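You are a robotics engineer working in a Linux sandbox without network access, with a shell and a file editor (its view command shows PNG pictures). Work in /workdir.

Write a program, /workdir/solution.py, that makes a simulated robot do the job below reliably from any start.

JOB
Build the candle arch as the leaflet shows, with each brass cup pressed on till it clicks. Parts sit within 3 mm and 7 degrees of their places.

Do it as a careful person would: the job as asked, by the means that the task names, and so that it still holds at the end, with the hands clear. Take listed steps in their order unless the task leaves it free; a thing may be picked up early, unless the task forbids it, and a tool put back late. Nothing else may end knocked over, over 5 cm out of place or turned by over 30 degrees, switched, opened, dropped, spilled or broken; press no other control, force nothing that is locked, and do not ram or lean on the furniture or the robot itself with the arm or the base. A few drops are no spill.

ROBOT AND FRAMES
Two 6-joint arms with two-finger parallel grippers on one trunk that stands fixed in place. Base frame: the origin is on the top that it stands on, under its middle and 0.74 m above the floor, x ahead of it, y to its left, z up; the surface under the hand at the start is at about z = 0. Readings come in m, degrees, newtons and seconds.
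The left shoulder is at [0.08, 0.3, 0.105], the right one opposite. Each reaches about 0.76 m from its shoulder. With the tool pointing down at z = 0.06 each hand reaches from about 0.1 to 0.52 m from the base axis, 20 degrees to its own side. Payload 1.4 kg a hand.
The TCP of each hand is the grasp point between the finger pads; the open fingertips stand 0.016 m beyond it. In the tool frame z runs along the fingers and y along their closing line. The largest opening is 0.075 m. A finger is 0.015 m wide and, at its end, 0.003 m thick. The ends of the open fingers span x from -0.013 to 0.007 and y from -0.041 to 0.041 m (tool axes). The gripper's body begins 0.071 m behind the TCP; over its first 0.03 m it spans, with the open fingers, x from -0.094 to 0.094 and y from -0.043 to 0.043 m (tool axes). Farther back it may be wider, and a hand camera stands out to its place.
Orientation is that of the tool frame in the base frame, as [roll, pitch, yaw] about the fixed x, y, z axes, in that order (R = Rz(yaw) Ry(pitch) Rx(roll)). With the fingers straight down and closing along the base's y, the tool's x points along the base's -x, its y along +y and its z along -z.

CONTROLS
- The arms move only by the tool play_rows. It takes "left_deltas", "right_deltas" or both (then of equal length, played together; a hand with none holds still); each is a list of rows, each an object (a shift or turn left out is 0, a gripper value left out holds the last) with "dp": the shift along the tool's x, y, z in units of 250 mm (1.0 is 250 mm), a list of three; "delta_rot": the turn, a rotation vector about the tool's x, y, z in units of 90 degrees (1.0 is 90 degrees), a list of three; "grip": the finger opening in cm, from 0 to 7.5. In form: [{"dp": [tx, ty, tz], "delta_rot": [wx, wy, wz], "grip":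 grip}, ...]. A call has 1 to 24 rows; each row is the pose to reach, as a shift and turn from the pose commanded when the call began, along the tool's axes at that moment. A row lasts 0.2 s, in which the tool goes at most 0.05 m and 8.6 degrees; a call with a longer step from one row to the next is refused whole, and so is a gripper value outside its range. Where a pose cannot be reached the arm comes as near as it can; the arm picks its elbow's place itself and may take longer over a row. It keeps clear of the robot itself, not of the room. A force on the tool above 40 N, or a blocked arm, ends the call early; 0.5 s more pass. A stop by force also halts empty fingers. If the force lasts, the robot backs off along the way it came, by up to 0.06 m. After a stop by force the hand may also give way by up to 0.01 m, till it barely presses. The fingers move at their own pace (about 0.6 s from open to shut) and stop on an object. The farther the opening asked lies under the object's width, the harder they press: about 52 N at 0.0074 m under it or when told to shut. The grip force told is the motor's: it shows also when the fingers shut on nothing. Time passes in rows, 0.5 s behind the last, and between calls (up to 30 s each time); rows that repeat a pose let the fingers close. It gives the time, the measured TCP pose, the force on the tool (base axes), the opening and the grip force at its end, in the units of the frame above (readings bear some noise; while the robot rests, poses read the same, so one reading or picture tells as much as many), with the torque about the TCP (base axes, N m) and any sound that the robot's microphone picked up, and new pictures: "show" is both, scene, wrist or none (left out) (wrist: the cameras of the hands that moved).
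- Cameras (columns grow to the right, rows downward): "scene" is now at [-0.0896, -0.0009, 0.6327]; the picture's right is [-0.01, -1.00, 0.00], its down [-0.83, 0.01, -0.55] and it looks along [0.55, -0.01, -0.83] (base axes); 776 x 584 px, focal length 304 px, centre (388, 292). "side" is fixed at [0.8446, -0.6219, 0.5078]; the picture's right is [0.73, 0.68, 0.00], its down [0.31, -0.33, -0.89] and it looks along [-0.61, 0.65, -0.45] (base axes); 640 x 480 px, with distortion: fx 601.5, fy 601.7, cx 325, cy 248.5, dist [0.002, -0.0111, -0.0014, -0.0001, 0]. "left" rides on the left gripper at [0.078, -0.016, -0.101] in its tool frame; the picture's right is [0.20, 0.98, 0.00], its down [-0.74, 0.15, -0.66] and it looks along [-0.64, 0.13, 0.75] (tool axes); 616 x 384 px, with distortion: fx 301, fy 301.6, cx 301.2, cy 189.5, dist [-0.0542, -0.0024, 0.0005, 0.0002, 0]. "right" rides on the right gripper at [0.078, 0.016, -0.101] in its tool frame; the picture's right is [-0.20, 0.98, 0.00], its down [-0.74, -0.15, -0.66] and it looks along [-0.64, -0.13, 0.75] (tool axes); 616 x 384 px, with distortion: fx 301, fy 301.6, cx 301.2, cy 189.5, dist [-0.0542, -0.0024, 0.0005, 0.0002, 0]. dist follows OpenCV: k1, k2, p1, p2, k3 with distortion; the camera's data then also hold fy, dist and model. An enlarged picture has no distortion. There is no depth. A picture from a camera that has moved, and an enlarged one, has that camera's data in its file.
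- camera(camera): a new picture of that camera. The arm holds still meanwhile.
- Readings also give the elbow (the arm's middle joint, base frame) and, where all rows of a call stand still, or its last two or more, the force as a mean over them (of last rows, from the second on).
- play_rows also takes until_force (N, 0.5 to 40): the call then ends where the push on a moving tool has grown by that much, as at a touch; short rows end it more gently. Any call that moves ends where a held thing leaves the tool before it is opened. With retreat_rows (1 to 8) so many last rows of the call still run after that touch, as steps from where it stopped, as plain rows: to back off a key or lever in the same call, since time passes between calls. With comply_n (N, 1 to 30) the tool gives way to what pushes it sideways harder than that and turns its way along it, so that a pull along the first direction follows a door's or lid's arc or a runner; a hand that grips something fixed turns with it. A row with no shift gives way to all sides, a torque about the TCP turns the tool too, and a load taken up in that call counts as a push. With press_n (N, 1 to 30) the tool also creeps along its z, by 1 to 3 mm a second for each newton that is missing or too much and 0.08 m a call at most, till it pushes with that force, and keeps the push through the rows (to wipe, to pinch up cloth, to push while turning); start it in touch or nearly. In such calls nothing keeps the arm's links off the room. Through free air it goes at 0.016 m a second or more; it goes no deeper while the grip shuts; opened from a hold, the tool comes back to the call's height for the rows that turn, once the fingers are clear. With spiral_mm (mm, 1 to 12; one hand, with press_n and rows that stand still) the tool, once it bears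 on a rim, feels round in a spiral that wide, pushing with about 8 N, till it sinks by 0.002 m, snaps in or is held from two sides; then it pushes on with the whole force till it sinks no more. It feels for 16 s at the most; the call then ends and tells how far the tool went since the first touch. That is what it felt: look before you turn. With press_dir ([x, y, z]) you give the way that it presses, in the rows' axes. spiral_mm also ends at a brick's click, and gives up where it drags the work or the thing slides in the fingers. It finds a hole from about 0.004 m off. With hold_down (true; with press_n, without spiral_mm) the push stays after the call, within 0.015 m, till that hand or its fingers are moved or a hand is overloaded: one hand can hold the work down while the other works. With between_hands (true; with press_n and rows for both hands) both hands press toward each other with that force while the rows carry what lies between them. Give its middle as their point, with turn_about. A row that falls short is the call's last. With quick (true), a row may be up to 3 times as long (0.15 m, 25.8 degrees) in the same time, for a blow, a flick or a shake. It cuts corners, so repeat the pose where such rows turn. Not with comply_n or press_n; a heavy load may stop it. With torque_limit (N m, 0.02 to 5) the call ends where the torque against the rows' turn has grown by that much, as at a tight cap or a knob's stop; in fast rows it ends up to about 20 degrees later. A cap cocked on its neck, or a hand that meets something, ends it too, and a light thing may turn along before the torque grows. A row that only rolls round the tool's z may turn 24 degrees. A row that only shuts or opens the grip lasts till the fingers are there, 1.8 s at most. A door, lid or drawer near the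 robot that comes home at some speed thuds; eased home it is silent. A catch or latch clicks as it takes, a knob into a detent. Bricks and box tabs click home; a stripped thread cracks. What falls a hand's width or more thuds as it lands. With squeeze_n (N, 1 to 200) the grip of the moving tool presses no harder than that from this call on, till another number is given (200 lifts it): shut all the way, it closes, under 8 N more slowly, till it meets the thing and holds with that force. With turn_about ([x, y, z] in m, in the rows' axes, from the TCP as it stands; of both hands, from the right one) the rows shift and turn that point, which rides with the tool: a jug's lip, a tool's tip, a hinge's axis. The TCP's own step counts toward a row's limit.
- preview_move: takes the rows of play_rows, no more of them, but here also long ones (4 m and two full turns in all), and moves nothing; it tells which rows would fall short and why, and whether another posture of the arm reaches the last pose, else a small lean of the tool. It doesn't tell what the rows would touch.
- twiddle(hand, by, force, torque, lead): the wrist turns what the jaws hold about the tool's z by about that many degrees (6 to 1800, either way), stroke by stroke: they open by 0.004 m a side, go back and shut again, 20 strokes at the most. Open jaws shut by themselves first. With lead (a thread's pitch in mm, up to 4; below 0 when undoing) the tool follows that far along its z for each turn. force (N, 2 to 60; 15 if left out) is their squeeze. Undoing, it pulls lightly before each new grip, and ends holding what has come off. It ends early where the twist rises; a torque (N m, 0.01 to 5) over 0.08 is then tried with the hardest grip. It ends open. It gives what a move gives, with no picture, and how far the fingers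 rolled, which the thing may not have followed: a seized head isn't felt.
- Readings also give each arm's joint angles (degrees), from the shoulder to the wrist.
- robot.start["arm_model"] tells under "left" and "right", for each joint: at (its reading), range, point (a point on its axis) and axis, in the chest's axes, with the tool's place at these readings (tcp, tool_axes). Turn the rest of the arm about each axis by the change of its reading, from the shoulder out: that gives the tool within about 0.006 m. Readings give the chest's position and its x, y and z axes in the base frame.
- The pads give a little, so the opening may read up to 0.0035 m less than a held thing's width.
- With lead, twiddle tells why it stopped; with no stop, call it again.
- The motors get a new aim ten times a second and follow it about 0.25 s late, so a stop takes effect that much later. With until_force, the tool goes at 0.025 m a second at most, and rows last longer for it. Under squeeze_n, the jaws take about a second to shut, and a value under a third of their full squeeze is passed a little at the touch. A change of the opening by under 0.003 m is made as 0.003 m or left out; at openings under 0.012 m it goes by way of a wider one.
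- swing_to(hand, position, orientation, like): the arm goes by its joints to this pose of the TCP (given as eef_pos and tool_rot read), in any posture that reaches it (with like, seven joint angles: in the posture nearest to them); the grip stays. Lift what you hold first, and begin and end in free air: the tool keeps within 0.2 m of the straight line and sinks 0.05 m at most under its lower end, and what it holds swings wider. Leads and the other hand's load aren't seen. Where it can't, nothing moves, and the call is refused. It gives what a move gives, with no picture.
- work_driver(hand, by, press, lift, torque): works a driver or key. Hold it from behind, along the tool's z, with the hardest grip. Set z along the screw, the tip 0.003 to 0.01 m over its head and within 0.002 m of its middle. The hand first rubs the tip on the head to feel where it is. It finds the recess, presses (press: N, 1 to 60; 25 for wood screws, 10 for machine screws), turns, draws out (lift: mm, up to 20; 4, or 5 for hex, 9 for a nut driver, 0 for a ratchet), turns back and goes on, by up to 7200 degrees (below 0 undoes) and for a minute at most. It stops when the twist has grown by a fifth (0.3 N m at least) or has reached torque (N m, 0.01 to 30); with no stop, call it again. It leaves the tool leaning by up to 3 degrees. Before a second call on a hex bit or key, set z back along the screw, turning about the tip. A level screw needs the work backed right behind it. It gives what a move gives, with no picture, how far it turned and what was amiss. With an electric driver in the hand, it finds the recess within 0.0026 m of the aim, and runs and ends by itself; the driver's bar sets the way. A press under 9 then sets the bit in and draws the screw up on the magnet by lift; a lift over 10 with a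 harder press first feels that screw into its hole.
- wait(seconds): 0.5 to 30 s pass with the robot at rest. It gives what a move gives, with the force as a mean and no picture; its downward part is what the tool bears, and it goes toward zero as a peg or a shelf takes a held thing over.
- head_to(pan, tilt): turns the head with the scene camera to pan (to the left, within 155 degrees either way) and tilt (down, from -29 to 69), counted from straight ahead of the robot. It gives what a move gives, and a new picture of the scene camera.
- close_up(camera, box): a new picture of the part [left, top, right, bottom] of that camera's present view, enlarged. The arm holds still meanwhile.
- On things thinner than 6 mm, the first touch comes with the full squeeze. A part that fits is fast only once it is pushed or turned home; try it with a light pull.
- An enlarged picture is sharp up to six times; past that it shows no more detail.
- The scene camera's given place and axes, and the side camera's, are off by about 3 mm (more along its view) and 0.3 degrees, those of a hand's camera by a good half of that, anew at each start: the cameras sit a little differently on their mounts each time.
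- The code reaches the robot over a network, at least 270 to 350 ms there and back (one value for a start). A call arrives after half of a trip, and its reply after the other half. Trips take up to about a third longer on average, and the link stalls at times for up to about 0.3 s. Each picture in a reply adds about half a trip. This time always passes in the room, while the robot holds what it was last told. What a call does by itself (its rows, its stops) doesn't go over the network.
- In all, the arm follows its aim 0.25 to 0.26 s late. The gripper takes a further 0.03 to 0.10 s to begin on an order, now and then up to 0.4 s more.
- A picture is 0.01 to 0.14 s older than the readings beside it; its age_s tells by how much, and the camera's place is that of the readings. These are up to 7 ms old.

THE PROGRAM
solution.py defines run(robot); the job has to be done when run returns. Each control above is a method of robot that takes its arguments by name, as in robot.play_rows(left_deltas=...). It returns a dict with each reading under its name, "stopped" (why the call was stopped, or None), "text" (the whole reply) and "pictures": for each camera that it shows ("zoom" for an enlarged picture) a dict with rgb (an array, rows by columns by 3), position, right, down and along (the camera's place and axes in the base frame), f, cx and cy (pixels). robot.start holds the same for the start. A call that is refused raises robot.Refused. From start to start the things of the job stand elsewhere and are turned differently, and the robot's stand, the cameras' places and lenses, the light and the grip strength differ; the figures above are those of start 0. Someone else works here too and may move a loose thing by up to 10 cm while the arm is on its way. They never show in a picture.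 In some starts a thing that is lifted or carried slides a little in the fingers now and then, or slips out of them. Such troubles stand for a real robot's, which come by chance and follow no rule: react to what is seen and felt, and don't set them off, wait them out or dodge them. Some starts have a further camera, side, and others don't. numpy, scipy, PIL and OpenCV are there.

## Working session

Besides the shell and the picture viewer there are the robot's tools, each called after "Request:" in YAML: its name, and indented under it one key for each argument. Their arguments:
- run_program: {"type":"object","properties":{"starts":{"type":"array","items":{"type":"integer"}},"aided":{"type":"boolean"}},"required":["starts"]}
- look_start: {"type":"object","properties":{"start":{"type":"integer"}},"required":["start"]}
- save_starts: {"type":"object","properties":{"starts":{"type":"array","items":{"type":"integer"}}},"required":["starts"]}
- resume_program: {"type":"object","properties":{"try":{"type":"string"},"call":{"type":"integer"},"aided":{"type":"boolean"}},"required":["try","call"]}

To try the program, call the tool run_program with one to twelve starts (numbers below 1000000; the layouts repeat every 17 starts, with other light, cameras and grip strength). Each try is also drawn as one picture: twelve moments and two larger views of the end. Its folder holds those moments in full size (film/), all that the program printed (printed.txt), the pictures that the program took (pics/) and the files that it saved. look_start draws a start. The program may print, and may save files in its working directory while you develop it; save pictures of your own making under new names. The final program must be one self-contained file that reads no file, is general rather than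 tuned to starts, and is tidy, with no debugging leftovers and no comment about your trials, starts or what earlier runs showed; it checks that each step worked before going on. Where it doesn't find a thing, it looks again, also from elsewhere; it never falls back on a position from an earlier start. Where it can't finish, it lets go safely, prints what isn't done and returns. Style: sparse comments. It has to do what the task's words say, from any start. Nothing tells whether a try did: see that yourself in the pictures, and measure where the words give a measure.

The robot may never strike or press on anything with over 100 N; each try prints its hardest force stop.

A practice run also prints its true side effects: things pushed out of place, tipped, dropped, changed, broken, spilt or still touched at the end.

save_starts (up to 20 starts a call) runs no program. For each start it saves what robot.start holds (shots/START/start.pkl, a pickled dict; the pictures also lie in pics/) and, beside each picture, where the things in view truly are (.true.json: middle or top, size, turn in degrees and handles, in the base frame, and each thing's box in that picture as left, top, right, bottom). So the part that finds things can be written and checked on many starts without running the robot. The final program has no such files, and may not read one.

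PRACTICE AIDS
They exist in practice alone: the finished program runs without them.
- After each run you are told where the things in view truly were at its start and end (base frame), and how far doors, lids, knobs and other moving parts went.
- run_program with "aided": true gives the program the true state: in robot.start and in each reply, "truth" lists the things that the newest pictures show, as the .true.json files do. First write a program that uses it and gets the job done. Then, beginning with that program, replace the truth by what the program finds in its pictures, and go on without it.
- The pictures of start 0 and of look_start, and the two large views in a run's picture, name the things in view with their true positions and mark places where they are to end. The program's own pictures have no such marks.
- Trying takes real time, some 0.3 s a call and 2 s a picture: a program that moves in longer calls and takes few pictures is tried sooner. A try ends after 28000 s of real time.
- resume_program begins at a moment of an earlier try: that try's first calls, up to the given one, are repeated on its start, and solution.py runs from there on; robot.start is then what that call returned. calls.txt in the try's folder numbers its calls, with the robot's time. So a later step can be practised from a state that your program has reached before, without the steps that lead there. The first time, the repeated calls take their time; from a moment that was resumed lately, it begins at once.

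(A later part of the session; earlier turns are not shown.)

```bash
cd /workdir; cat runs/020_start132/dbg.txt | cut -c1-200 | sed -n '301,$p' | grep -v "     fit \|fixture\|BEST" | head -260
```

```text
c210   gap 20.8 miss [ 0.3  0.7 -0.1] force [-0.3  0.5  0.9]
c214   near 0.75 [ 0.3  0.4 -0.6  0.2  1.4  0. ] far 0.73 [ 0.3  0.4 -0.5  0.1  1.8  0. ]
c214     [fit c214] true-est [-1.  -1.4  0.6] tilt 1 est 2
c214 aim short column share [[0.63, 0.83], [0.92, 0.91], [0.92, 0.91]] hold [ 0.2  0.3 -0.3  0.1  1.8  0. ] foot [-0.7 -0.3] at [ 0.  -0.6 43.4] q [-33.  31. -20.  72.   3.  -2.]
c217   near 0.77 [-0.2  0.  -0.4  0.  -1.5  0. ] far 0.77 [-0.2  0.  -0.4  0.1 -1.4  0. ]
c217     [fit c217] true-est [-0.8 -1.1  0.3] tilt 1 est 1
c217 aim short column share [[0.65, 0.84], [0.89, 0.9], [0.89, 0.9]] hold [-0.1  0.  -0.5  0.  -1.3  0. ] foot [0.  0.4] at [-0.3 -0.2 22.7] q [-33.  30. -13.  66.   2.  -2.]
c218   above [ 0.   0.6 19.8] [-1.2 -0.6 -0.7]
c219   entered [ 0.5 -0.2  8.8] [0.4 0.1 1.1]
c220   down [ 0.7 -0.1 -2. ] [ 1.3 -1.   5.3]
c225   near 0.82 [ 1.2 -0.9 -1.2 -0.5 -0.9  0. ] far 0.82 [ 1.6 -0.9 -1.3 -0.6 -1.5  0. ]
c225     [fit c225] true-est [-0.3 -0.1  0.6] tilt 0 est 1
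c225   left [0.74, 0.85] 0.8 [ 0.6 -0.4 -0.6 -0.4 -1.1  0. ] foot [-0.5 -0.1]
c225   lengths [98, 25, 26]
c225 plan short column left 55 cost 2.3 direct
c228   near 0.9 [-0.4  0.5  0.   0.1 -0.1  0. ] far 0.9 [-0.4  0.5  0.   0.2 -0.1  0. ]
c228     [fit c228] true-est [-0.2 -2.8  0.3] tilt 0 est 0
c228 seize short column [395.9 300.8  34.7] moved [0.1 0.2 0. ] share [0.87, 0.87] q [ 12.  10.  11.  67. -27.  82.] open 12.0
c232   gap 20.5 miss [ 0.5 -0.4 -0.6] force [0.5 0.2 2. ]
c236   near 0.78 [0.7 0.1 0.9 0.  0.6 0. ] far 0.79 [0.7 0.1 0.9 0.1 0.7 0. ]
c236     [fit c236] true-est [ 0.2  0.6 -0.3] tilt 0 est 1
c236 aim short column share [[0.69, 0.9], [0.89, 0.77], [0.89, 0.77]] hold [ 0.5  0.1  1.  -0.   0.6  0. ] foot [ 0.9 -0.5] at [-0.9 -0.2 43.3] q [-59.  40. -31.  53.   6.  -8.]
c240   near 0.81 [ 1.1  0.1 -0.6  0.5 -0.8  0. ] far 0.83 [ 1.1  0.2 -0.6  0.5 -0.9  0. ]
c240     [fit c240] true-est [-0.  -0.1  0.8] tilt 1 est 0
c240 aim short column share [[0.76, 0.89], [0.88, 0.69], [0.88, 0.69]] hold [ 1.   0.2 -0.5  0.2 -0.3  0. ] foot [0.3 0. ] at [ 0.3 -0.1 22.2] q [-59.  39. -24.  46.   5.  -7.]
c243   above [ 0.  -0.3 19.6] [-1.1  2.  -1.1]
c244   entered [-0.6 -0.4 15.1] [ 0.5 -1.   1.9]
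c248   near 0.79 [-1.  -0.   0.6 -0.2  0.3  0. ] far 0.79 [-1.  -0.   0.6 -0.2  0.3  0. ]
c248     [fit c248] true-est [0.6 0.2 0.5] tilt 0 est 0
c248 aim short column share [[0.72, 0.88], [0.86, 0.77], [0.86, 0.77]] hold [-1.1 -0.1  0.6 -0.2  0.4  0. ] foot [ 0.  -0.3] at [-1.1 -0.1 26.5] q [-59.  39. -26.  47.   5.  -7.]
c250   above [ 0.   0.6 19.1] [0.8 0.1 1.2]
c251   entered [ 0.3 -0.5  7.9] [-1.3  1.9  0.8]
c252   down [0.8 0.  0.2] [-2.2  3.   0.1]
c257   near 0.89 [ 0.9 -0.8 -0.4  0.1 -0.9  0. ] far 0.88 [ 1.8 -1.4 -0.5 -1.4 -2.6  0. ]
c257     [fit c257] true-est [0.1 0.2 0.4] tilt 0 est 1
c257   left [0.86, 0.81] 0.82 [ 0.7 -0.6 -0.4  0.2 -0.8  0. ] foot [-0.2 -0.3]
c257   lengths [61, 18, 10]
c257 plan medium column left 161 cost 7.4 direct
c261   near 0.66 [-0.7  0.4 -0.5 -0.1  0.1 -0.3] far 0.66 [-0.6  0.5 -0.7  0.1  0.3 -0.2]
c261     [fit c261] true-est [-0.   1.4 -0. ] tilt 90 est 90
c261 seize medium column [325.7 457.1  11. ] moved [-0.2 -0.7  0.1] share [0.85, 0.87] q [ 47.  37. -14.  86. -11. -40.] open 12.0
c265   gap 20.8 miss [ 0.3  0.6 -0.2] force [1.6 2.4 0.8]
c270   near 0.89 [-2.7  0.1  0.4 -0.   0.3  0. ] far 0.89 [-2.8  0.1  0.4  0.   0.3  0. ]
c270     [fit c270] true-est [-0.   0.1 -0.1] tilt 1 est 1
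c270 aim medium column share [[0.84, 0.92], [0.12, 0.89], [0.12, 0.89]] hold [-1.6  0.   0.2  0.1  0.2  0. ] foot [1.1 1.4] at [ 1.  -5.8 46.2] q [-23.   4.  32.   5. -52.  31.]
c274   near 0.89 [ 0.7 -0.   0.1  0.1 -0.1  0. ] far 0.89 [ 0.7 -0.   0.1  0.1 -0.1  0. ]
c274     [fit c274] true-est [-0.1 -0.   0. ] tilt 1 est 0
c274 aim medium column share [[0.88, 0.88], [0.85, 0.88], [0.85, 0.88]] hold [ 0.6 -0.   0.1  0.1 -0.1  0. ] foot [-0.  -0.1] at [ 1.1 -0.9 24. ] q [-23.   7.  35.  -2. -52.  30.]
c276   above [ 0.   0.5 20.1] [ 0.  -0.3  0.5]
c277   entered [ 0.1 -0.4  8.2] [-1.2  0.3  1.1]
c278   down [ 2.3 -0.3 -0.2] [-1.3  0.8 -1.6]
c283   near 0.92 [ 0.8  0.1 -0.2  0.1 -0.2  0. ] far 0.92 [ 0.8  0.1 -0.2  0.1 -0.3  0. ]
c283     [fit c283] true-est [ 0.5 -0.4  0.1] tilt 0 est 0
c283   left [0.92, 0.89] 0.78 [ 0.4  0.1 -0.1  0.1 -0.2  0. ] foot [0.  0.1]
c283   lengths [54, 140, 43]
c283 plan medium column left 161 cost 46.8 direct
c287   near 0.86 [ 0.4 -0.3  0.3  0.3 -0.1  0.1] far 0.85 [ 0.4 -0.3  0.4 -0.1 -1.6  0.1]
c287     [fit c287] true-est [ 0.4  1.5 -0.4] tilt 90 est 90
c287 seize medium column [496.7 441.7  11.4] moved [-0.1 -0.5  0.3] share [0.82, 0.85] q [ 38.  55. -39.  77. -34. -34.] open 6.0
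c293   gap 20.5 miss [-0.7  0.4  1.4] force [0.3 2.2 3.4]
c298   near 0.87 [-0.   0.  -0.4  0.2  0.6  0. ] far 0.87 [-0.   0.  -0.4  0.2  0.6  0. ]
c298     [fit c298] true-est [ 0.2 -0.1  0.7] tilt 2 est 2
c298 aim medium column share [[0.84, 0.94], [0.0, 0.79], [0.0, 0.79]] hold [-0.5  0.1 -0.4  0.2  0.5  0. ] foot [-0.4 -0.7] at [-2.1 -5.4 36.3] q [-49.   7.  35. -16. -11.   2.]
c302   near 0.92 [ 0.4  0.1  0.1 -0.1 -0.1  0. ] far 0.92 [ 0.4  0.1  0.1 -0.1 -0.1  0. ]
c302     [fit c302] true-est [ 0.3 -0.1  0.7] tilt 0 est 0
c302 aim medium column share [[0.84, 0.92], [0.79, 0.9], [0.79, 0.9]] hold [ 0.   0.1  0.  -0.1 -0.1  0. ] foot [-0.5 -0.5] at [-0.8  1.  24.3] q [-49.   9.  37. -23. -11.   2.]
c303   above [-0.2  0.2 20.3] [0.4 0.7 1. ]
c304   entered [ 1.2  2.  13.1] [-0.3  0.8  0.5]
c308   near 0.89 [ 0.3  0.   0.1 -0.1  1.9  0. ] far 0.88 [ 0.3  0.   0.1 -0.1  1.9  0. ]
c308     [fit c308] true-est [ 0.3 -0.1  0. ] tilt 1 est 1
c308 aim medium column share [[0.82, 0.92], [0.75, 0.9], [0.75, 0.9]] hold [-0.1 -0.   0.1 -0.   1.8  0. ] foot [-0.1 -0.2] at [-0.3 -0.6 25. ] q [-49.   9.  37. -23. -11.   2.]
c312   above [-1.1 -0.2 18.6] [ 1.7 -1.5 -0.8]
c313   entered [-0.6 -0.  10.1] [ 0.1 -0.1  0.6]
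c314   down [ 0.4  1.3 -1. ] [-1.9  3.6  3.5]
c319   near 0.83 [ 1.2 -0.5 -0.  -0.  -0.4  0. ] far 0.85 [ 1.4 -0.5 -0.  -0.1 -0.5  0. ]
c319     [fit c319] true-est [-0.1  0.9  0. ] tilt 0 est 0
c319   left [0.78, 0.84] 0.72 [ 0.7  0.  -0.   0.  -0.3  0. ] foot [0.2 0.3]
c319   lengths [39, 104, 17]
c319 plan tall column left 52 cost 0.9 direct
c322   near 0.92 [-0.5  1.  -0.6  0.3  0.3  0. ] far 0.93 [-0.6  1.2 -0.9  0.4  0.3  0. ]
c322     [fit c322] true-est [-0.9 -1.2  0.5] tilt 0 est 0
c322 seize tall column [337.5 298.5  59.5] moved [ 0.2  1.  -0.5] share [0.87, 0.9] q [ -0. -16.  26.  60.   2.  -0.] open 12.0
c326   gap 20.8 miss [-0.   0.3  0.3] force [-1.1  0.2 -0.2]
c330   near 0.85 [-0.3 -0.1  1.2 -0.2  0.5  0. ] far 0.84 [-0.3 -0.1  1.2 -0.2  0.6  0. ]
c330     [fit c330] true-est [-0.8  0.4  0.8] tilt 1 est 1
c330 aim tall column share [[0.76, 0.94], [0.77, 0.89], [0.77, 0.89]] hold [-0.1 -0.1  1.1 -0.2  0.6  0. ] foot [-0.3  0. ] at [ 0.9 -0.7 43.2] q [-47.  29. -22.  62.   0.   3.]
c334   near 0.86 [-0.1  0.   0.   0.  -0.1  0. ] far 0.85 [-0.1  0.   0.   0.  -0.1  0. ]
c334     [fit c334] true-est [-0.1  0.   0.4] tilt 0 est 0
c334 aim tall column share [[0.75, 0.93], [0.85, 0.86], [0.85, 0.86]] hold [ 0.  0. -0.  0. -0.  0.] foot [-0.3 -0.4] at [-0.8  0.3 24.6] q [-47.  28. -15.  56.   0.   3.]
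c338   above [-0.9 -0.6 18.3] [ 1.1 -1.3  1.1]
c339   entered [-0.  -0.1  8.8] [0.3 0.6 0.2]
c340   down [-0.3 -0.4 -0.7] [-0.6  2.4 -0.6]
c345   near 0.81 [ 0.4  0.8 -1.1 -0.1 -0.3  0. ] far 0.81 [ 0.6  0.8 -1.2 -0.1 -0.4  0. ]
c345     [fit c345] true-est [-0.8 -0.3  1. ] tilt 0 est 0
c345   left [0.75, 0.86] 0.67 [ 0.4  0.6 -1.  -0.1 -0.3  0. ] foot [-0.1  0.3]
c345   lengths [29, 46, 94]
c345 plan cup right 25 cost 1.5 direct
c350   near 0.69 [ 0.4 -0.5  0.1  0.3  0.2  0. ] far 0.69 [-0.1 -0.3  0.4  0.7  0.6  0. ]
c350     [fit c350] 
c350 seize cup [ 370.6 -379.9   22.6] moved [ 0.6 -0.6  0.1] share [0.67, 0.66] q [-13. -11.  41.  31.  -1.   4.] open 12.0
c354   gap 24.3 miss [-0.4  0.3 -0.1] force [-0.9  0.6  0.6]
c358   near 0.58 [-1.1 -0.5 -0.   0.3 -0.9  0. ] far 0.62 [-1.4 -0.4  0.5  0.1 -2.9  0. ]
c358     [fit c358] 
c358 aim cup share [[0.55, 0.63], [0.77, 0.83], [0.67, 0.78]] hold [-1.  -0.4 -0.1  0.3 -1.1  0. ] foot [ 0.6 -0.5] at [ 0.7 -3.1 41.3] q [ 49.  34. -29.  56.   1.   2.]
c363   near 0.61 [-0.1  0.1  0.5  0.  -1.2  0. ] far 0.6 [-0.1  0.1  0.5 -0.  -1.5  0. ]
c363     [fit c363] 
c363 aim cup share [[0.58, 0.63], [0.81, 0.79], [0.79, 0.81]] hold [-0.1  0.2  0.5 -0.  -1.   0. ] foot [ 0.1 -0.6] at [ 0.7 -0.4 14.4] q [ 49.  35. -24.  51.   1.   2.]
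c365   above [-0.3  0.1  9.2] [ 0.5 -0.4 -0.1]
c370   near 0.66 [ 0.9  1.2  0.1  0.6 -1.9  0. ] far 0.67 [ 1.2  1.3 -0.   0.9 -2.2  0. ]
c370     [fit c370] 
c370   left [0.65, 0.64] 0.0 [ 0.5  0.8  0.2  0.5 -1.8  0. ] foot [-0.2  0.3]
c376     [fit c376] 
c376 seize cup [396.5  85.3  72.4] moved [ 0.2  0.9 -0.1] share [0.71, 0.58] q [-33.  13.   1.  55.   3.  -3.] open 12.0
c381   gap 24.5 miss [ 0.3 -0.3 -0.1] force [-1.6  0.2  0.5]
c382   press 12 [-0.6  0.1 -2.1] [-3.1  1.7 14.4]
c383   !! snap None
c383   press 18 [-1.1  0.3 -3.6] [-2.   0.4 17.9]
c387 plan cup right 21 cost 0.6 direct
c393   near 0.01 [-0.1 -0.7  0.   0.2 -0.   0. ] far 0.01 [ 1.8 -1.2  0.1  0.1  0.1  0. ]
c393     [fit c393] 
c393 seize cup [ 334.3 -256.9   22.7] moved [ 0.1 -0.4  0. ] share [0.0, 0.02] q [ 8. -4. 30. 50.  1.  4.] open 12.0
c393 Trying again, since the cup is not where it was.
c401 review candle [ 408. -233.   50.] [(0.8, 50), (0.8, 50)]
c401 review candle [ 410. -281.   50.] [(0.74, 50)]
c401 review candle [ 412. -329.   50.] [(0.71, 50)]
c401 review candle [ 415. -377.   50.] [(0.74, 50)]
c401 review candle [ 417. -425.   50.] [(0.7, 50)]
c401 review cup [ 239. -232.   22.] [(0.7, 115), (0.7, 116)]
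c401 review cup [ 239. -324.   22.] [(0.66, 115)]
c401 review cup [ 159. -319.   14.] [(0.68, 121)]
c401 review star [327. -21.  43.] [(0.72, 69)]
c401 review heart [347.  67.  38.] [(0.86, 67)]
c401 review heart [ 306. -109.   38.] [(0.89, 67)]
c401 review short column [396.  85.  39.] [(0.7, 23)]
c401 review short column [ 341. -148.   39.] [(0.69, 57), (0.79, 67)]
c401 review medium column [382.  27.  51.] [(0.84, 81)]
c401 review medium column [355. -90.  51.] [(0.81, 82)]
c401 review tall column [368. -31.  64.] [(0.87, 79)]
c401 review cup [395.  85.  72.] [(0.7, 106)]
c401 search: missing [] looks at [[303.0, -317.0, 21.0]]
c405 search: missing [] looks at []
c405 plan cup right 21 cost 0.6 direct
c408   near 0.57 [ 0.2  0.2  0.1  0.1 -0.6  0. ] far 0.55 [ 0.3  0.1 -0.1 -1.9 -2.3  0. ]
c408     [fit c408] 
c408 seize cup [ 302.8 -316.6   22.6] moved [0.4 0.1 0.2] share [0.56, 0.61] q [ -5. -12.  37.  51.   3.  -4.] open 12.0
c412   gap 24.5 miss [ 0.7 -0.   0.6] force [-1.3  0.7  4.9]
c416   near 0.58 [-0.6 -0.2 -0.3 -0.2 -0.8  0. ] far 0.6 [-0.6 -0.2 -0.3 -0.1 -0.   0. ]
c416     [fit c416] 
c416 aim cup share [[0.55, 0.64], [0.81, 0.89], [0.54, 0.77]] hold [-0.8 -0.2 -0.1 -0.1 -0.1  0. ] foot [-0.2  0. ] at [ 0.5 -1.9 40.9] q [28.  5.  8. 63.  2.  1.]
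c420   near 0.66 [ 0.3 -0.2 -0.7 -0.3 -2.5  0. ] far 0.66 [ 0.3 -0.2 -0.7 -0.4 -3.2  0. ]
c420     [fit c420] 
c420 aim cup share [[0.6, 0.7], [0.76, 0.83], [0.42, 0.78]] hold [ 0.4 -0.2 -0.7 -0.2 -2.   0. ] foot [ 0.5 -0.4] at [-0.9 -0.7 14.4] q [28.  5. 13. 57.  2.  1.]
c422   above [ 0.2 -0.5  8.2] [-2.  -1.1 -0.7]
c427   near 0.61 [ 0.1  0.4 -0.6 -1.  -2.9  0. ] far 0.62 [ 0.3  0.4 -0.6 -1.1 -3.2  0. ]
c427     [fit c427] 
c427   left [0.6, 0.65] 0.0 [-0.1  0.3 -0.5 -1.1 -2.8  0. ] foot [-0.4  0.2]
c430     [fit c430] 
c430 seize cup [ 341.4 -148.1   72.4] moved [-0.1  0.3 -0. ] share [0.61, 0.6] q [27.  4. 11. 61.  2.  1.] open 12.0
c434   gap 24.3 miss [-0.1 -0.1 -0.5] force [-0.6 -0.1  3.3]
c435   press 12 [-0.3 -0.4 -1.4] [ 0.2 -1.1 15.9]
c436   !! snap None
c436   press 18 [-0.9  0.1 -3. ] [-1.   0.1 18.2]
c440 plan cup left 25 cost 1.6 direct
c446   near 0.75 [ 0.4 -1.2  0.1 -0.   0.1  0. ] far 0.74 [ 0.6 -1.4  0.1 -0.5 -0.3  0. ]
c446     [fit c446] true-est [-0.5  1.1 -0.1] tilt 0 est 1
c446 seize cup [ 239.7 -232.4   22.1] moved [ 0.8 -1.   0.1] share [0.73, 0.78] q [-70.  41. -28.  46.  -1.   3.] open 12.0
c452   gap 24.5 miss [0.6 0.3 0. ] force [ 0.2 -1.7  1.7]
c456   near 0.69 [-0.5  0.1  2.1 -0.1  0.6  0. ] far 0.68 [-0.5  0.1  2.1 -0.1  0.6  0. ]
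c456     [fit c456] true-est [-0.9  0.7 -0.7] tilt 1 est 0
c456 aim cup share [[0.59, 0.77], [0.82, 0.84], [0.66, 0.77]] hold [-0.4  0.1  2.2 -0.1  0.3  0. ] foot [0.  0.3] at [-1.4 -0.8 47.1] q [-40.  14.  -6.  54.   1.  -0.]
c460   near 0.65 [ 0.7  0.1 -0.8 -0.1  0.4  0. ] far 0.66 [ 0.7  0.1 -0.8 -0.   0.5  0. ]
c460     [fit c460] true-est [-0.9  0.3  0. ] tilt 1 est 1
c460 aim cup share [[0.62, 0.73], [0.85, 0.9], [0.64, 0.75]] hold [ 0.5  0.1 -0.6 -0.   1.1  0. ] foot [0. 0.] at [ 0.1  0.3 15.4] q [-40.  13.   1.  46.   1.   0.]
c461   above [-0.4  0.2  7.7] [ 1.9 -1.1  0.3]
c466   near 0.65 [ 0.7  0.1  1.6 -0.5 -1.1  0. ] far 0.63 [ 0.8  0.1  1.6 -0.7 -1.4  0. ]
c466     [fit c466] true-est [-0.8  0.1  0.1] tilt 0 est 1
c466   left [0.59, 0.68] 0.0 [ 0.5 -0.1  1.3 -0.5 -0.8  0. ] foot [-0.2  0.1]
c469     [fit c469] 
c469 seize cup [383.1  26.8  96.8] moved [ 0.1 -0.3  0.3] share [0.67, 0.52] q [-40.  18. -11.  62.   1.  -0.] open 12.0
c473   gap 0.0 miss [-0.6 -0.3 -0.3] force [-2.2  1.4  8.4]
c473 Trying again, since the fingers missed the cup.
c482 review candle [ 408. -233.   50.] [(0.83, 50), (0.75, 50)]
c482 review candle [ 410. -281.   50.] [(0.7, 50)]
c482 review candle [ 413. -329.   50.] [(0.7, 50)]
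c482 review candle [ 415. -377.   50.] [(0.73, 50)]
c482 review candle [ 417. -425.   50.] [(0.7, 50)]
c482 review cup [ 239. -324.   22.] [(0.64, 116)]
c482 review cup [ 159. -319.   14.] [(0.67, 121)]
c482 review star [327. -21.  43.] [(0.73, 69)]
c482 review heart [347.  66.  38.] [(0.9, 67)]
c482 review heart [ 306. -109.   38.] [(0.91, 67)]
c482 review short column [396.  85.  39.] [(0.74, 23)]
c482 review short column [ 342. -148.   39.] [(0.8, 16), (0.71, 27)]
c482 review medium column [382.  25.  51.] [(0.44, 80)]
c482 review medium column [355. -90.  51.] [(0.8, 81)]
c482 review tall column [368. -31.  64.] [(0.86, 81)]
c482 review cup [395.  85.  72.] [(0.66, 107)]
c482 review cup [ 341. -148.   72.] [(0.64, 101), (0.67, 112)]
c482 search: missing [] looks at [[385.0, 21.0, 102.0]]
c487 search: missing [] looks at []
c487 plan cup right 61 cost 21.3 direct
c493   near 0.7 [ 0.7 -0.3 -0.5  1.   0.2  0. ] far 0.7 [ 0.9 -0.2 -0.7  1.5  0.4  0. ]
c493     [fit c493] true-est [0.7 0.4 0.2] tilt 5 est 4
c493 seize cup [387.4  20.3  99.8] moved [ 0.5 -0.7 -0.3] share [0.66, 0.71] q [ 42.  25. -21.  63.   7.  -5.] open 12.0
c499   gap 24.3 miss [ 0.6 -0.6 -0.7] force [2.1 1.3 0.8]
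c503   near 0.65 [ 1.4  0.1 -0.9  0.3  0.   0. ] far 0.66 [ 1.7  0.  -1.1  0.3 -0.4  0. ]
c503     [fit c503] true-est [-0.4  0.7 -1. ] tilt 7 est 4
c503 aim cup share [[0.62, 0.0], [0.87, 0.85], [0.83, 0.77]] hold [ 1.1  0.2 -0.7  0.2  0.3  0. ] foot [-0.1  1. ] at [ 7.5  7.1 44.5] q [ 45.  39. -48.  86. -13.  57.]
c506   near 0.61 [-0.5 -0.1  0.9  0.2 -2.7  0. ] far 0.61 [ 0.7 -0.1 -0.5  0.3  1.1  0. ]
c506     [fit c506] true-est [ 0.3  1.1 -1.1] tilt 3 est 2
c506 aim cup share [[0.59, 0.67], [0.81, 0.87], [0.76, 0.67]] hold [-0.6 -0.1  1.   0.1 -2.7  0. ] foot [-0.1 -0.2] at [-0.9  0.4 15.6] q [ 48.  39. -40.  81. -17.  59.]
c507   above [-0.5  0.6  9.1] [-2.  -1.3 -0.8]
c512   near 0.65 [ 0.5 -0.2  0.7 -1.  -0.9  0. ] far 0.63 [ 0.7 -0.2  1.  -0.9 -1.9  0. ]
c512     [fit c512] true-est [-0.9  0.4  1.1] tilt 0 est 1
c512   left [0.63, 0.67] 0.0 [ 0.4 -0.2  0.4 -0.7 -0.6  0. ] foot [-0.1 -0.3]
c515     [fit c515] 
c515 seize cup [383.3  26.8  96.9] moved [0.9 0.1 0.4] share [0.64, 0.62] q [ 44.  27. -23.  64.   3.  -2.] open 12.0
c519   gap 24.3 miss [ 0.4 -0.3 -1.3] force [-0.4  0.2  0.9]
c520   press 12 [-0.7  0.8 -2.3] [-0.4 -0.6 15. ]
c521   !! snap None
c521   press 18 [-0.7 -0.5 -4.1] [-1.8 -0.4 20.5]
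c525 plan cup right 19 cost 1.4 direct
c528   near 0.54 [ 0.6 -0.  -0.1 -0.6 -1.   0. ] far 0.57 [ 0.9 -0.3  0.5 -1.3 -2.6  0. ]
c528     [fit c528] 
c528 seize cup [ 239.3 -323.9   22.5] moved [ 0.3 -0.1  0.2] share [0.56, 0.47] q [ -8. -18.  41.  61.  -1.  10.] open 12.0
c532   gap 24.5 miss [-0.1  0.6 -0.4] force [0.8 0.6 0.1]
c536   near 0.57 [ 0.1 -0.   0.5 -0.3 -0.3  0. ] far 0.57 [ 0.2  0.   0.3 -0.2  0.8  0. ]
c536     [fit c536] 
c536 aim cup share [[0.51, 0.64], [0.86, 0.84], [0.53, 0.78]] hold [ 0.1  0.   0.5 -0.2  0.2  0. ] foot [0.4 0. ] at [ 0.6 -3.9 43.3] q [ 35.  22. -20.  81.   3.  -2.]
c540   near 0.58 [ 0.5 -0.2 -0.9 -0.2 -0.7  0. ] far 0.6 [ 0.5 -0.1 -1.  -0.2  0.5  0. ]
c540     [fit c540] 
c540 aim cup share [[0.54, 0.64], [0.8, 0.88], [0.58, 0.82]] hold [ 0.4 -0.2 -0.8 -0.1  0.4  0. ] foot [-0.1 -0.5] at [-0.3  0.9 14.7] q [ 34.  22. -13.  74.   3.  -2.]
c542   above [ 0.3 -0.5  8. ] [2.5 1.2 0.1]
c547   near 0.06 [-0.2  0.3 -0.3 -0.3 -0.4  0. ] far 0.57 [ -7.5 -12.1 -19.6  -3.7  -4.5   0. ]
c547     [fit c547] 
c547   left [0.63, 0.65] 0.0 [ -5.6 -11.3 -23.4  -0.8  -3.    0. ] foot [1.2 1.7]
c547 Trying again, since the cup does not sit right.
c555 review candle [ 408. -233.   50.] [(0.81, 50), (0.75, 50)]
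c555 review candle [ 410. -281.   50.] [(0.73, 50)]
c555 review candle [ 413. -329.   50.] [(0.71, 50)]
c555 review candle [ 415. -377.   50.] [(0.74, 50)]
c555 review candle [ 417. -425.   50.] [(0.68, 50)]
c555 review cup [ 159. -319.   14.] [(0.69, 121)]
c555 review star [329.  24.  43.] [(0.74, 71)]
c555 review heart [347. 113.  38.] [(0.9, 66)]
c555 review heart [312. -65.  38.] [(0.9, 66)]
c555 review short column [395. 133.  39.] [(0.62, 22)]
c555 review short column [ 349. -102.   39.] [(0.65, 27)]
c555 review medium column [383.  75.  51.] [(0.84, 41)]
c555 review medium column [361. -43.  51.] [(0.78, 79)]
c555 review tall column [371.  15.  64.] [(0.07, 81)]
c558 review tall column [371.  16.  64.] [(0.08, 81), (0.03, 87)]
c558 review cup [394. 133.  73.] [(0.59, 125), (0.69, 107)]
c558 review cup [ 349. -102.   72.] [(0.83, 53), (0.81, 42)]
c558 review cup [384.  75.  97.] [(0.64, 120), (0.69, 109)]
c558 review cup [ 348. -102.   73.] [(0.7, 111), (0.56, 87)]
c558 search: missing ['tall column'] looks at [[452.0, 7.0, 11.0]]
c562 search: missing [] looks at []
c562 plan cup right 19 cost 17.3 relay
c568   near 0.56 [-0.2 -0.6 -0.1 -0.3 -0.   0. ] far 0.59 [ 0.3 -0.9 -0.4 -0.3 -0.2  0. ]
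```

```bash
cd /workdir; cat dev/src/80_job.py
```

```text
# ---------------------------------------------------------------- the job

NUDGES = (0, 0), (0, 0), (1.5, 0), (-1.5, 0), (0, 1.5), (0, -1.5)


class Seat:
    """Where a part belongs: `depth` mm deep in the foot, or in the part of the seat below."""

    def __init__(self, shape, place, depth, below):
        self.shape, self.place, self.depth, self.below = shape, place, depth, below
        self.part, self.clicked, self.presses = None, False, 0

    @property
    def owner(self):
        return self.below.part if isinstance(self.below, Seat) else self.below

    @property
    def pose(self):
        return self.owner.pose @ self.place

    @property
    def wants_press(self):
        return self.shape is CUP and not self.clicked and self.presses < 3

    def take(self, part):
        """Takes a part for its own, if that stands in it."""
        local = inverse(self.pose) @ part.pose
        askew = len(self.shape.spins) == 2 and abs(local[1, 0]) > .15
        if part.shape is self.shape and norm(point(local)[:2]) < 3 and abs(local[2, 3]) < 2.8 and lean(local) < 6 * DEG and not askew:
            part.put(self.place, wobble(.3, .3, 1.2, 0), self.owner)
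            part.sunk, self.part = self.depth * (self.shape is not CUP), part


def seats_on(foot):
    """The seats in the leaflet's order."""
    shapes = STAR, HEART, HEART, SHORT, SHORT, MEDIUM, MEDIUM, TALL
    wood = [Seat(shape, shift(x, y, FOOT_TOP - 16), 16, foot) for shape, (x, y) in zip(shapes, SLOTS + HOLES)]
    cups = [Seat(CUP, shift(z=seat.shape.height - 7), 7, seat) for seat in wood[3:]]
    return wood + cups + [Seat(CANDLE, shift(z=SAUCER_TOP), 16.5, seat) for seat in cups]


def viewpoints(arm, target, wishes, things):
    """Joint angles for looking at the target from above all parts, near each wish of (bearing, tilt, roll)."""
    bearing, tilt, roll, distance = grid(range(-100, 101, 10), range(-20, 46, 8), range(-40, 41, 10), range(200, 420, 25))
    x, y, _ = target - point(arm.home)
    sight = point(arm.eye) + distance[:, None] * (arm.eye[:3, :3] @ unit(np.array([0, -.3, 1])))
    tool = shift(*target) @ turn(Z, np.arctan2(y, x) + bearing * DEG) @ turn(Y, -tilt * DEG) @ turn(X, roll * DEG)
    tool = tool @ DOWN @ shift(*-sight.T)
    q, balls = arm.angles(tool), arm.hand_balls(OPEN)
    free = np.flatnonzero((arm.margin(q) > 4) & (carry(tool, balls[:, :3])[..., 2].min(1) > 145))
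    free = free[arm.room(q[free], balls, things) > 35] if len(free) else free
    costs = [(bearing - b) ** 2 / 400 + ((tilt - t) ** 2 + (roll - r) ** 2) / 144 + (distance - 230) ** 2 / 1600 for b, t, r in wishes]
    return [q[k] for k in dict.fromkeys(free[cost[free].argmin()] for cost in costs if len(free))]


class Job:
    def __init__(self, robot):
        self.robot = robot
        self.arms = [Arm(robot, 'left', 1), Arm(robot, 'right', -1)]
        self.world = World(self.arms)
        self.foot = self.world.fixtures[FOOT]
        self.seats = seats_on(self.foot)
        self.head, self.scene = wobble(3.5, 5, .35, .35), None
        self.calibrated, self.attempt = False, None

    def loose(self):
        seated = [seat.part for seat in self.seats]
        return [part for part in self.world.parts if part not in seated]

    def go(self, arm, q):
        for other in self.arms:
            if other is not arm:
                self.park(other)
        return travel(arm, q, self.world.obstacles())

    def approach(self, arm, tool, near):
        """Takes the arm near a pose for its tool. If the step fails, that pose will be shunned."""
        self.attempt, q = (arm, tool), arm.angles(near)
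        if arm.margin(q) < -1 or not self.go(arm, q):
            raise Trouble(f'the {arm.hand} arm finds no free way')

    def park(self, arm):
        """Takes an arm out of the way, but with a load not off the table."""
        q = overhead([80 * DEG * arm.side]) if arm.load else arm.parked
        if not self.scene:
            arm.play(arm.paced(legs(arm.goal, overhead(arm.goal), q, q)))
        elif abs(arm.read - q).max() > 12 * DEG:
            travel(arm, q, self.world.obstacles(), anyway=True)

    # ------------------------------------------------------------ looking

    def head_view(self, picture):
        cover = self.world.robot + [limb for arm in self.arms for limb in arm.body]
        return View(picture, np.eye(4), Unknown(0, 0, 3, .08 * DEG, .08 * DEG, 0), Body(camera_pose(picture), self.head), cover)

    def zoom(self, at, half):
        """The head camera's view around a place, enlarged."""
        half = half * self.scene.size / self.scene.size[0]
        middle = np.clip(self.scene.project([at])[0], half, self.scene.size - half)
        box = np.r_[middle - half, middle + half].astype(int).tolist()
        return self.head_view(self.robot.close_up(camera='scene', box=box)['pictures']['zoom'])

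    def scan(self):
        """Finds the fixtures with the head camera, if need be from other angles. Gives enlarged views of the table."""
        for arm in self.arms:
            self.park(arm)
        tiles = []
        for pan, tilt in (0, 57), (25, 52), (-25, 52), (0, 62):
            self.scene = self.head_view(self.robot.head_to(pan=pan, tilt=tilt)['pictures']['scene'])
            tiles += [self.zoom((270, y, 20), .38 * self.scene.f) for y in (400, 0, -400)]
            self.world.find_fixtures(self.scene, tiles)
            if not pan and not self.world.lost():
                return tiles
        if self.foot in self.world.lost():
            raise Trouble('the foot cannot be found')
        return tiles

    def hand_views(self, arm, target, wishes):
        arm.opening = OPEN
        return [arm.look() for q in viewpoints(arm, target, wishes, self.world.obstacles()) if self.go(arm, q)]

    def views_of(self, at, wishes):
        return self.hand_views(self.arms[int(at[1] < 0)], at, wishes)

    def survey(self):
        """Finds all things and how each arm's readings are off."""
        world, views = self.world, self.scan()
        marks = [thing for thing in world.fixtures.values() if thing.shape.flat and thing not in world.lost()]
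        unknowns, fingers = [self.head] + [thing.error for thing in marks], []
        Fit(views, marks + world.parts, unknowns, world.things).refine(2, 1)
        for arm in self.arms:
            tray = min(marks[1:] or marks, key=lambda thing: norm(thing.middle - point(arm.home)))
            side = arm.side
            seen = self.hand_views(arm, tray.middle, [(70 * side, 5, 0), (0, 0, 0), (-70 * side, 5, 0)])
            seen += self.hand_views(arm, self.foot.middle, [(-70 * side, 5, -20), (0, 30, 0), (20, 0, 25), (75 * side, 5, 0)])
            seen = calibrate(arm, seen, marks + world.parts, world.things)
            if len(seen) < 3:
                raise Trouble(f'the {arm.hand} camera does not show what is expected')
            views += seen
            unknowns += [unknown for view in seen for unknown in view.unknowns]
            fingers += [finger for view in seen for finger in view.cover[:2]]
        fit = Fit(views, marks + world.parts + fingers, unknowns, world.things).refine(3, 2, 1.2, .8)
        print('stock', np.round([fit.share(part) for part in world.parts], 2))  #dbg
        world.parts = [part for part in world.parts if not fit.denies(part) and part.parent in marks]
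        self.calibrated = True
        self.search(views, sure=True)

    def review(self):
        """Checks that all things are where they are thought to be, and finds those that are not."""
        world, views = self.world, self.scan()

        def denied(part):
            fit = Fit(closest(views, part.middle), [part], [part.error], world.things).refine(2.5, 1.5)
            print('review', part.shape.name, part.middle.round(), [(round(fit.share(part, view), 2), len(fit.hits(part, view))) for view in fit.views])  #dbg
            return fit.denies(part)
        for part in list(world.parts):
            if not part.parent:
                part.expect(wobble(1.5, 0, 0, 2))
            if part.parent in world.lost():
                world.forget(part)
            elif denied(part):
                views += self.placed(self.views_of(part.middle, [(0, 0, 0)]))
                if denied(part):
                    world.forget(part)
        for seat in self.seats:
            if seat.part not in world.parts or seat.owner is None:
                world.forget(seat.part)
                seat.part = None
        self.search(views, sure=False)

    def placed(self, views):
        """Corrects the poses of hand views by the fixtures in them."""
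        marks = [thing for thing in self.world.fixtures.values() if thing.shape.flat]
        for view in views:
            Fit([view], marks, [view.parent.error], self.world.things).refine(4, 2, 1)
        return views

    def search(self, views, sure):
        """Finds the missing parts, looking closer at doubtful ones, and all over the table if need be."""
        world, sweep = self.world, [np.array([x, y, 15.]) for y in (-480, -240, 0, 240, 480) for x in (150, 420)]
        known, looked, views = list(world.parts), [], views + [self.scene]
        for _ in range(5):
            doubtful = self.find(views)
            doubtful += [part.middle for part in self.loose() if part not in known and not sure or world.surplus(part)]
            targets = [at for k, at in enumerate(doubtful) if all(norm(at - other) > 30 for other in looked + doubtful[:k])]
            wishes = [(-45, 0, 0), (45, 0, 0)]
            if not targets and world.missing():
                targets, sweep, wishes = sweep, [], [(0, 0, 0)]
            print('search: missing', [shape.name for shape in world.missing()], 'looks at', np.round(targets).tolist())  #dbg
            if not targets:
                return
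            for at in sorted(targets, key=lambda at: at[1]):
                views += self.placed(self.views_of(at, wishes))
            looked += targets if len(wishes) > 1 else []
            for part in self.loose():
                if world.surplus(part) or part not in known and any(norm(part.middle - at) < 30 for at in targets):
                    world.forget(part)
        self.find(views)

    def find(self, views):
        """Adds the missing parts that the views show, to their seats if they stand in them. Gives the doubtful places."""
        def empty():
            return [seat for seat in self.seats if seat.owner and not seat.part]
        seats = empty()
        doubtful = self.world.find_parts(views, seats)
        for seat in seats:
            for part in self.loose():
                seat.take(part)
        return doubtful if empty() == seats else self.find(views)

    def align(self, arm, at, part=None, errors=()):
        """Fits a part and what stands around a place to a view from the hand and one from the head.

        The part is sought with the first of the errors; with the second only if that fits clearly better.
        """
        world, views = self.world, [arm.look(), self.zoom(at, 72)]
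        things = [thing for thing in world.things if thing is not part and thing.shape.colour != 'other'
                  and norm(thing.middle - at) < 100 + thing.shape.size]
        for thing in things:
            if not thing.parent:
                thing.expect(wobble(1.5, 0, 0, .4))
        unknowns = [arm.posture.error, views[1].error] + [unknown for thing in things for unknown in thing.unknowns]
        Fit(views, things, unknowns, world.things + [part] * bool(part)).refine(4, 2.5)
        if part:
            body, (near, far) = arm.hold if part is arm.load else part, errors
            body.expect(near)
            close = Fit(views, [part], [near], world.things).refine(4, 2.5, 1.5, 1).share()
            body.error = far
            wide = Fit(views, [part], [far], world.things).search(5, 2.5).refine(3, 2, 1.5, 1).share()
            print('  near', round(close, 2), (near.value / (1, 1, 1, DEG, DEG, DEG)).round(1), 'far', round(wide, 2), (far.value / (1, 1, 1, DEG, DEG, DEG)).round(1))  #dbg
            if wide < close + .05:
                body.error = near
            things, unknowns = things + [part], unknowns + [body.error]
        fit = Fit(views, things, unknowns, world.things).refine(1.5, 1, .7)
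        if hasattr(self.robot, 'snap'): self.robot.snap(self, arm, fit, part)  #dbg
        return fit

    def check_hold(self, arm, at):
        """Sees how the held part sits in the fingers, also after it has slid."""
        spin = .8 * DEG * (len(arm.load.shape.spins) == 2)
        return self.align(arm, at, arm.load, (Unknown(2, .6, 2.5, .8 * DEG, 3 * DEG, spin), Unknown(3.5, .6, 7, .8 * DEG, 10 * DEG, spin)))

    # ------------------------------------------------------------ handling

    def seize(self, arm, part, tool, width, back):
        """Shuts the fingers on a part. Gives the tool's pose for that, as the last look has it."""
        name, grasp, arm.width, arm.back = part.shape.name, inverse(part.pose) @ tool, width, back
        spares = np.linspace(SPARE / 2, SPARE, 4)
        q = arm.angles(tool @ shift(z=[[0], [-back / 2]]))
        room = arm.room(np.repeat(q, 4, 1), arm.hand_balls(width + spares), self.world.obstacles(part)).min(0)
        arm.opening = width + spares[(np.minimum(room, spares / 2) + spares / 100).argmax()]
        self.approach(arm, tool, tool @ shift(z=-back))
        before = part.middle  #dbg
        if part in self.loose():
            spin = len(part.shape.spins) == 2 or lean(part.pose) > .15
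            fit = self.align(arm, part.middle, part, (wobble(1.5, .5, 1, 3 * spin), wobble(6, 1, 3, 12 * spin)))
        else:
            fit = self.align(arm, part.middle)
        print('seize', name, part.middle.round(1), 'moved', (part.middle - before).round(1), 'share', [round(fit.share(part, view), 2) for view in fit.views], 'q', (arm.read / DEG).round(), 'open', arm.opening - width)  #dbg
        if fit.denies(part):
            self.world.forget(part)
            raise Trouble(f'the {name} is not where it was')
        tool = part.pose @ grasp
        arm.settle(tool @ shift(z=-back), 1.5)
        if arm.glide(tool @ shift(z=-6), 5, until_force=16) and norm(offset(arm.tool, tool)[:3]) > 11:
            raise Trouble(f'the fingers met something on the way to the {name}')
        arm.settle(tool, 1.2)
        reached = arm.tool
        arm.grip(0)
        print('  gap', round(arm.gap, 1), 'miss', point(inverse(reached) @ tool).round(1), 'force', arm.force)  #dbg
        if abs(arm.gap + 1.6 - width) > 2.5:
            self.world.forget(part)
            raise Trouble(f'the fingers missed the {name}')
        return point(inverse(reached) @ tool)

    def pick(self, arm, part, grasps, g, tool):
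        x, _, z = self.seize(arm, part, tool, grasps.width[g], grasps.back[g])
        self.world.forget(part)
        pinch = Body(shift(x, 0, z) @ inverse(grasps.tool[g]) @ grasps.pinch[g], parent=arm.posture)
        arm.hold = Body(np.eye(4), parent=pinch)
        arm.load = Thing(part.shape, inverse(grasps.pinch[g]), parent=arm.hold)
        arm.rise(LIFT)

    def let_go(self, arm):
        """Opens the fingers and draws them back."""
        arm.load = None
        arm.grip(arm.width + 4)
        arm.grip(arm.width + SPARE)
        arm.rebase()
        away = arm.tool @ shift(z=-arm.back)
        if arm.margin(arm.angles(away)) > -1:
            arm.glide(away)
        else:
            arm.rise(LIFT)

    def leave(self, arm, pose, sunk=0):
        """Lets go of the held part, and sees how it has come to rest near that pose."""
        part = Thing(arm.load.shape, pose, sunk=sunk)
        self.world.parts.append(part)
        self.let_go(arm)
        spin = len(part.shape.spins) == 2 or lean(pose) > .15
        fit = self.align(arm, part.middle, part, (wobble(1, 1.5, 2, 2 * spin), wobble(3, 4, 6, 8 * spin)))
        print('  left', [round(fit.share(part, view), 2) for view in fit.views], round(fit.share(part, colour='beech'), 2), (part.error.value / (1, 1, 1, DEG, DEG, DEG)).round(1), 'foot', self.foot.error.value[:2].round(1))  #dbg
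        if fit.denies(part):
            self.world.forget(part)
            raise Trouble(f'the {part.shape.name} did not stay where it was put')
        if part.shape in COLUMNS and sunk:
            def support(shape):
                column = Thing(shape, part.pose, sunk=sunk)
                others = [thing for thing in self.world.things if thing is not part]
                return (Fit(fit.views, [column], [], others).refine(1).hits() - .3).sum() + 8 * (shape is part.shape)
            print('  lengths', [round(support(shape)) for shape in COLUMNS])  #dbg
            part.shape = max(COLUMNS, key=support)
        return part

    def insert(self, arm, seat, spin):
        name = seat.shape.name

        def over(height, x=0, y=0):
            return seat.pose @ spin @ shift(x, y, height) @ inverse(arm.in_hand)

        def height():
            return point(inverse(seat.pose) @ arm.tool @ arm.in_hand)[2]

        def aim():
            fit = self.check_hold(arm, point(seat.pose, z=seat.depth + 20))
            print('aim', name, 'share', [[round(fit.share(t, view), 2) for view in fit.views] for t in (arm.load, seat.owner, self.foot)], 'hold', (arm.hold.error.value / (1, 1, 1, DEG, DEG, DEG)).round(1), 'foot', self.foot.error.value[:2].round(1), 'at', point(inverse(seat.pose) @ arm.tool @ arm.in_hand).round(1), 'q', (arm.read / DEG).round())  #dbg
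            for thing in (seat.owner, arm.load):
                if fit.denies(thing):
                    raise Trouble(f'the {thing.shape.name} is not where it was')
            q = arm.angles(np.array([over(0), over(seat.depth)]))
            if arm.margin(q).min() < -.5 or arm.room(q, arm.hand_balls(arm.width), self.world.obstacles()).min() < -3:
                raise Trouble(f'the {name} sits badly in the fingers')

        def goes_in():
            arm.rebase()
            arm.glide(raised(arm.tool, seat.depth - 7 - height()), 1.5, until_force=5)
            print('  entered', point(inverse(seat.pose) @ arm.tool @ arm.in_hand).round(1), arm.force)  #dbg
            if height() > seat.depth - 4:
                return False
            for force in (7, 10):
                if height() > 1.5:
                    arm.glide(raised(arm.frames(arm.goal)[-1], -height() - 4), 2.5, until_force=force)
                    print('  down', point(inverse(seat.pose) @ arm.tool @ arm.in_hand).round(1), arm.force)  #dbg
            return height() < 6
        self.approach(arm, over(0), over(LIFT))
        aim()
        for nudge in NUDGES:
            arm.settle(over(seat.depth + 9), 1.2)
            aim()
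            # A cup is let slide onto its peg; the other parts are led into their holes.
            arm.settle(over(seat.depth + (1.5 if seat.shape is CUP else 3.5), *nudge), .7)
            print('  above', point(inverse(seat.pose) @ arm.tool @ arm.in_hand).round(1), arm.force)  #dbg
            if seat.shape is CUP or goes_in():
                break
            arm.rise(seat.depth + 9 - height())
        else:
            raise Trouble(f'the {name} does not go in')
        seat.clicked, seat.presses, arm.clicked = False, 0, False
        seat.take(self.leave(arm, seat.pose @ spin, seat.depth * (seat.shape is not CUP)))
        if not seat.part:
            raise Trouble(f'the {name} does not sit right')
        seat.clicked = arm.clicked

    def fasten(self, seat):
        """Grips a cup on its peg, with the fingertips at its saucer, and presses until it clicks."""
        grasps = Grasps(self.world, self.arms, CUP)
        costs, tools = grasps.table(seat.part.pose, seat.part)
        costs[:, grasps.pinch[:, 2, 3] < SAUCER_TOP] = np.inf
        a, g = np.unravel_index(costs.argmin(), costs.shape)
        if not np.isfinite(costs[a, g]):
            raise Trouble('a cup is out of reach')
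        arm, tips = self.arms[a], carry(grasps.tool[g], FINGER_ENDS)[:, 2].min()
        arm.clicked = False
        try:
            self.seize(arm, seat.part, raised(tools[a, g], SAUCER_TOP + .7 - tips), grasps.width[g], grasps.back[g])
            start = arm.tool
            for force in range(12, 49, 6):
                if arm.clicked or abs(arm.force[2]) > 33 or norm(offset(start, arm.tool)[:2]) > 6:
                    break
                arm.press(force, point(seat.pose))
                print('  press', force, offset(start, arm.tool)[:3].round(1), arm.force)  #dbg
            seat.presses += 1
            arm.press(0, point(seat.pose))
            self.let_go(arm)
        finally:
            seat.clicked = arm.clicked
        if seat.wants_press:
            raise Trouble('a cup did not click')

    def put_down(self, arm, pose):
        tool = pose @ inverse(arm.in_hand)
        self.approach(arm, tool, raised(tool, LIFT))
        seen = not self.check_hold(arm, point(pose, z=20)).denies(arm.load)
        tool = pose @ inverse(arm.in_hand)
        if arm.margin(arm.angles(tool)) < -1:
            raise Trouble(f'the {arm.load.shape.name} sits badly in the fingers')
        arm.settle(raised(tool, 6 if seen else LIFT), 1.5)
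        arm.glide(raised(tool, -6), 1.5, until_force=4)
        print('put down', (offset(pose, arm.tool @ arm.in_hand) / (1, 1, 1, DEG, DEG, DEG)).round(1), point(pose).round(), round(lean(pose) / DEG), arm.force)  #dbg
        return self.leave(arm, pose)

    def move(self, parts, seat=None):
        """Brings the handiest of the parts into the seat, or else to a free spot."""
        grasps = Grasps(self.world, self.arms, parts[0].shape)
        goal = seat and seat.pose
        planner = Planner(grasps, goal)
        for _ in range(4):
            costs, tools = zip(*(grasps.table(part.pose, part) for part in parts))
            k, a, g, direct, pose = planner.best(np.array(costs))
            self.pick(self.arms[a], parts[k], grasps, g, tools[k][a, g])
            if direct:
                return self.insert(self.arms[a], seat, inverse(goal) @ pose)
            parts = [self.put_down(self.arms[a], pose)]
            if not seat:
                return
        raise Trouble(f'the {seat.shape.name} cannot be gripped as its seat needs')

    def free_hands(self):
        """Lifts the hands clear, and puts down what they still hold."""
        reading = self.robot.wait(seconds=1.5)
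        for arm in self.arms:
            arm.reading = reading
            arm.rebase()
            if arm.load and arm.gap < arm.width - 6:
                arm.load = None
            if not arm.load and not arm.opening:
                arm.grip(arm.gap + SPARE)
            if self.scene and arm.tool[2, 3] < 220 and abs(arm.read[0]) < 120 * DEG:
                arm.rise(LIFT)
        for a, arm in enumerate(self.arms):
            if arm.load:
                self.scan()
                grasps = Grasps(self.world, self.arms, arm.load.shape)
                grasps.only(inverse(arm.in_hand), arm.width, arm.back)
                first = np.where(np.arange(2) == a, 0, np.inf)[None, :, None]
                self.put_down(arm, Planner(grasps, None).best(first)[-1])

    def assemble(self):
        for seat in self.seats:
            if not seat.part:
                for part in self.loose():
                    if (abs(point(inverse(self.foot.pose), *part.middle)[:2]) < FOOT.solids[0][1][:2]).all():
                        self.move([part], seat if part.shape is seat.shape and not seat.part else None)
            if not seat.part:
                parts = [part for part in self.loose() if part.shape is seat.shape]
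                if not parts:
                    raise Trouble(f'a {seat.shape.name} cannot be found')
                self.move(parts, seat)
            if seat.wants_press:
                self.fasten(seat)

    def left_to_do(self):
        return [f'{"pressing" if seat.part else "placing"} a {seat.shape.name}' for seat in self.seats
                if not seat.part or seat.shape is CUP and not seat.clicked]

    def build(self):
        """Works on, with a fresh look after each trouble, until the arch is seen complete or nothing gets any further."""
        least, setbacks = len(self.seats), 0
        while setbacks < 8:
            try:
                self.free_hands()
                self.review() if self.calibrated else self.survey()
                if all(seat.part and not seat.wants_press for seat in self.seats):
                    return
                self.assemble()
            except Trouble as trouble:
                print(f'Trying again, since {trouble}.')
                if self.attempt:
                    self.attempt[0].failures.append(self.attempt[1])
            left, self.attempt = len(self.left_to_do()), None
            least, setbacks = min(least, left), 0 if left < least else setbacks + 1

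    def finish(self):
        """Leaves both hands empty and out of the way."""
        with suppress(Trouble):
            self.free_hands()
        for arm in self.arms:
            if arm.load:
                with suppress(Trouble):
                    arm.rebase()
                    arm.glide(raised(arm.tool, -carry(arm.tool @ arm.in_hand, arm.load.shape.points)[:, 2].min()), 5, until_force=6)
            with suppress(Trouble):
                if arm.load:
                    self.let_go(arm)
                self.park(arm)


def run(robot):
    job = Job(robot)
    job.build()
    job.finish()
    print('Not done: ' + ', '.join(job.left_to_do()) if job.left_to_do() else 'The candle arch is built.')
```

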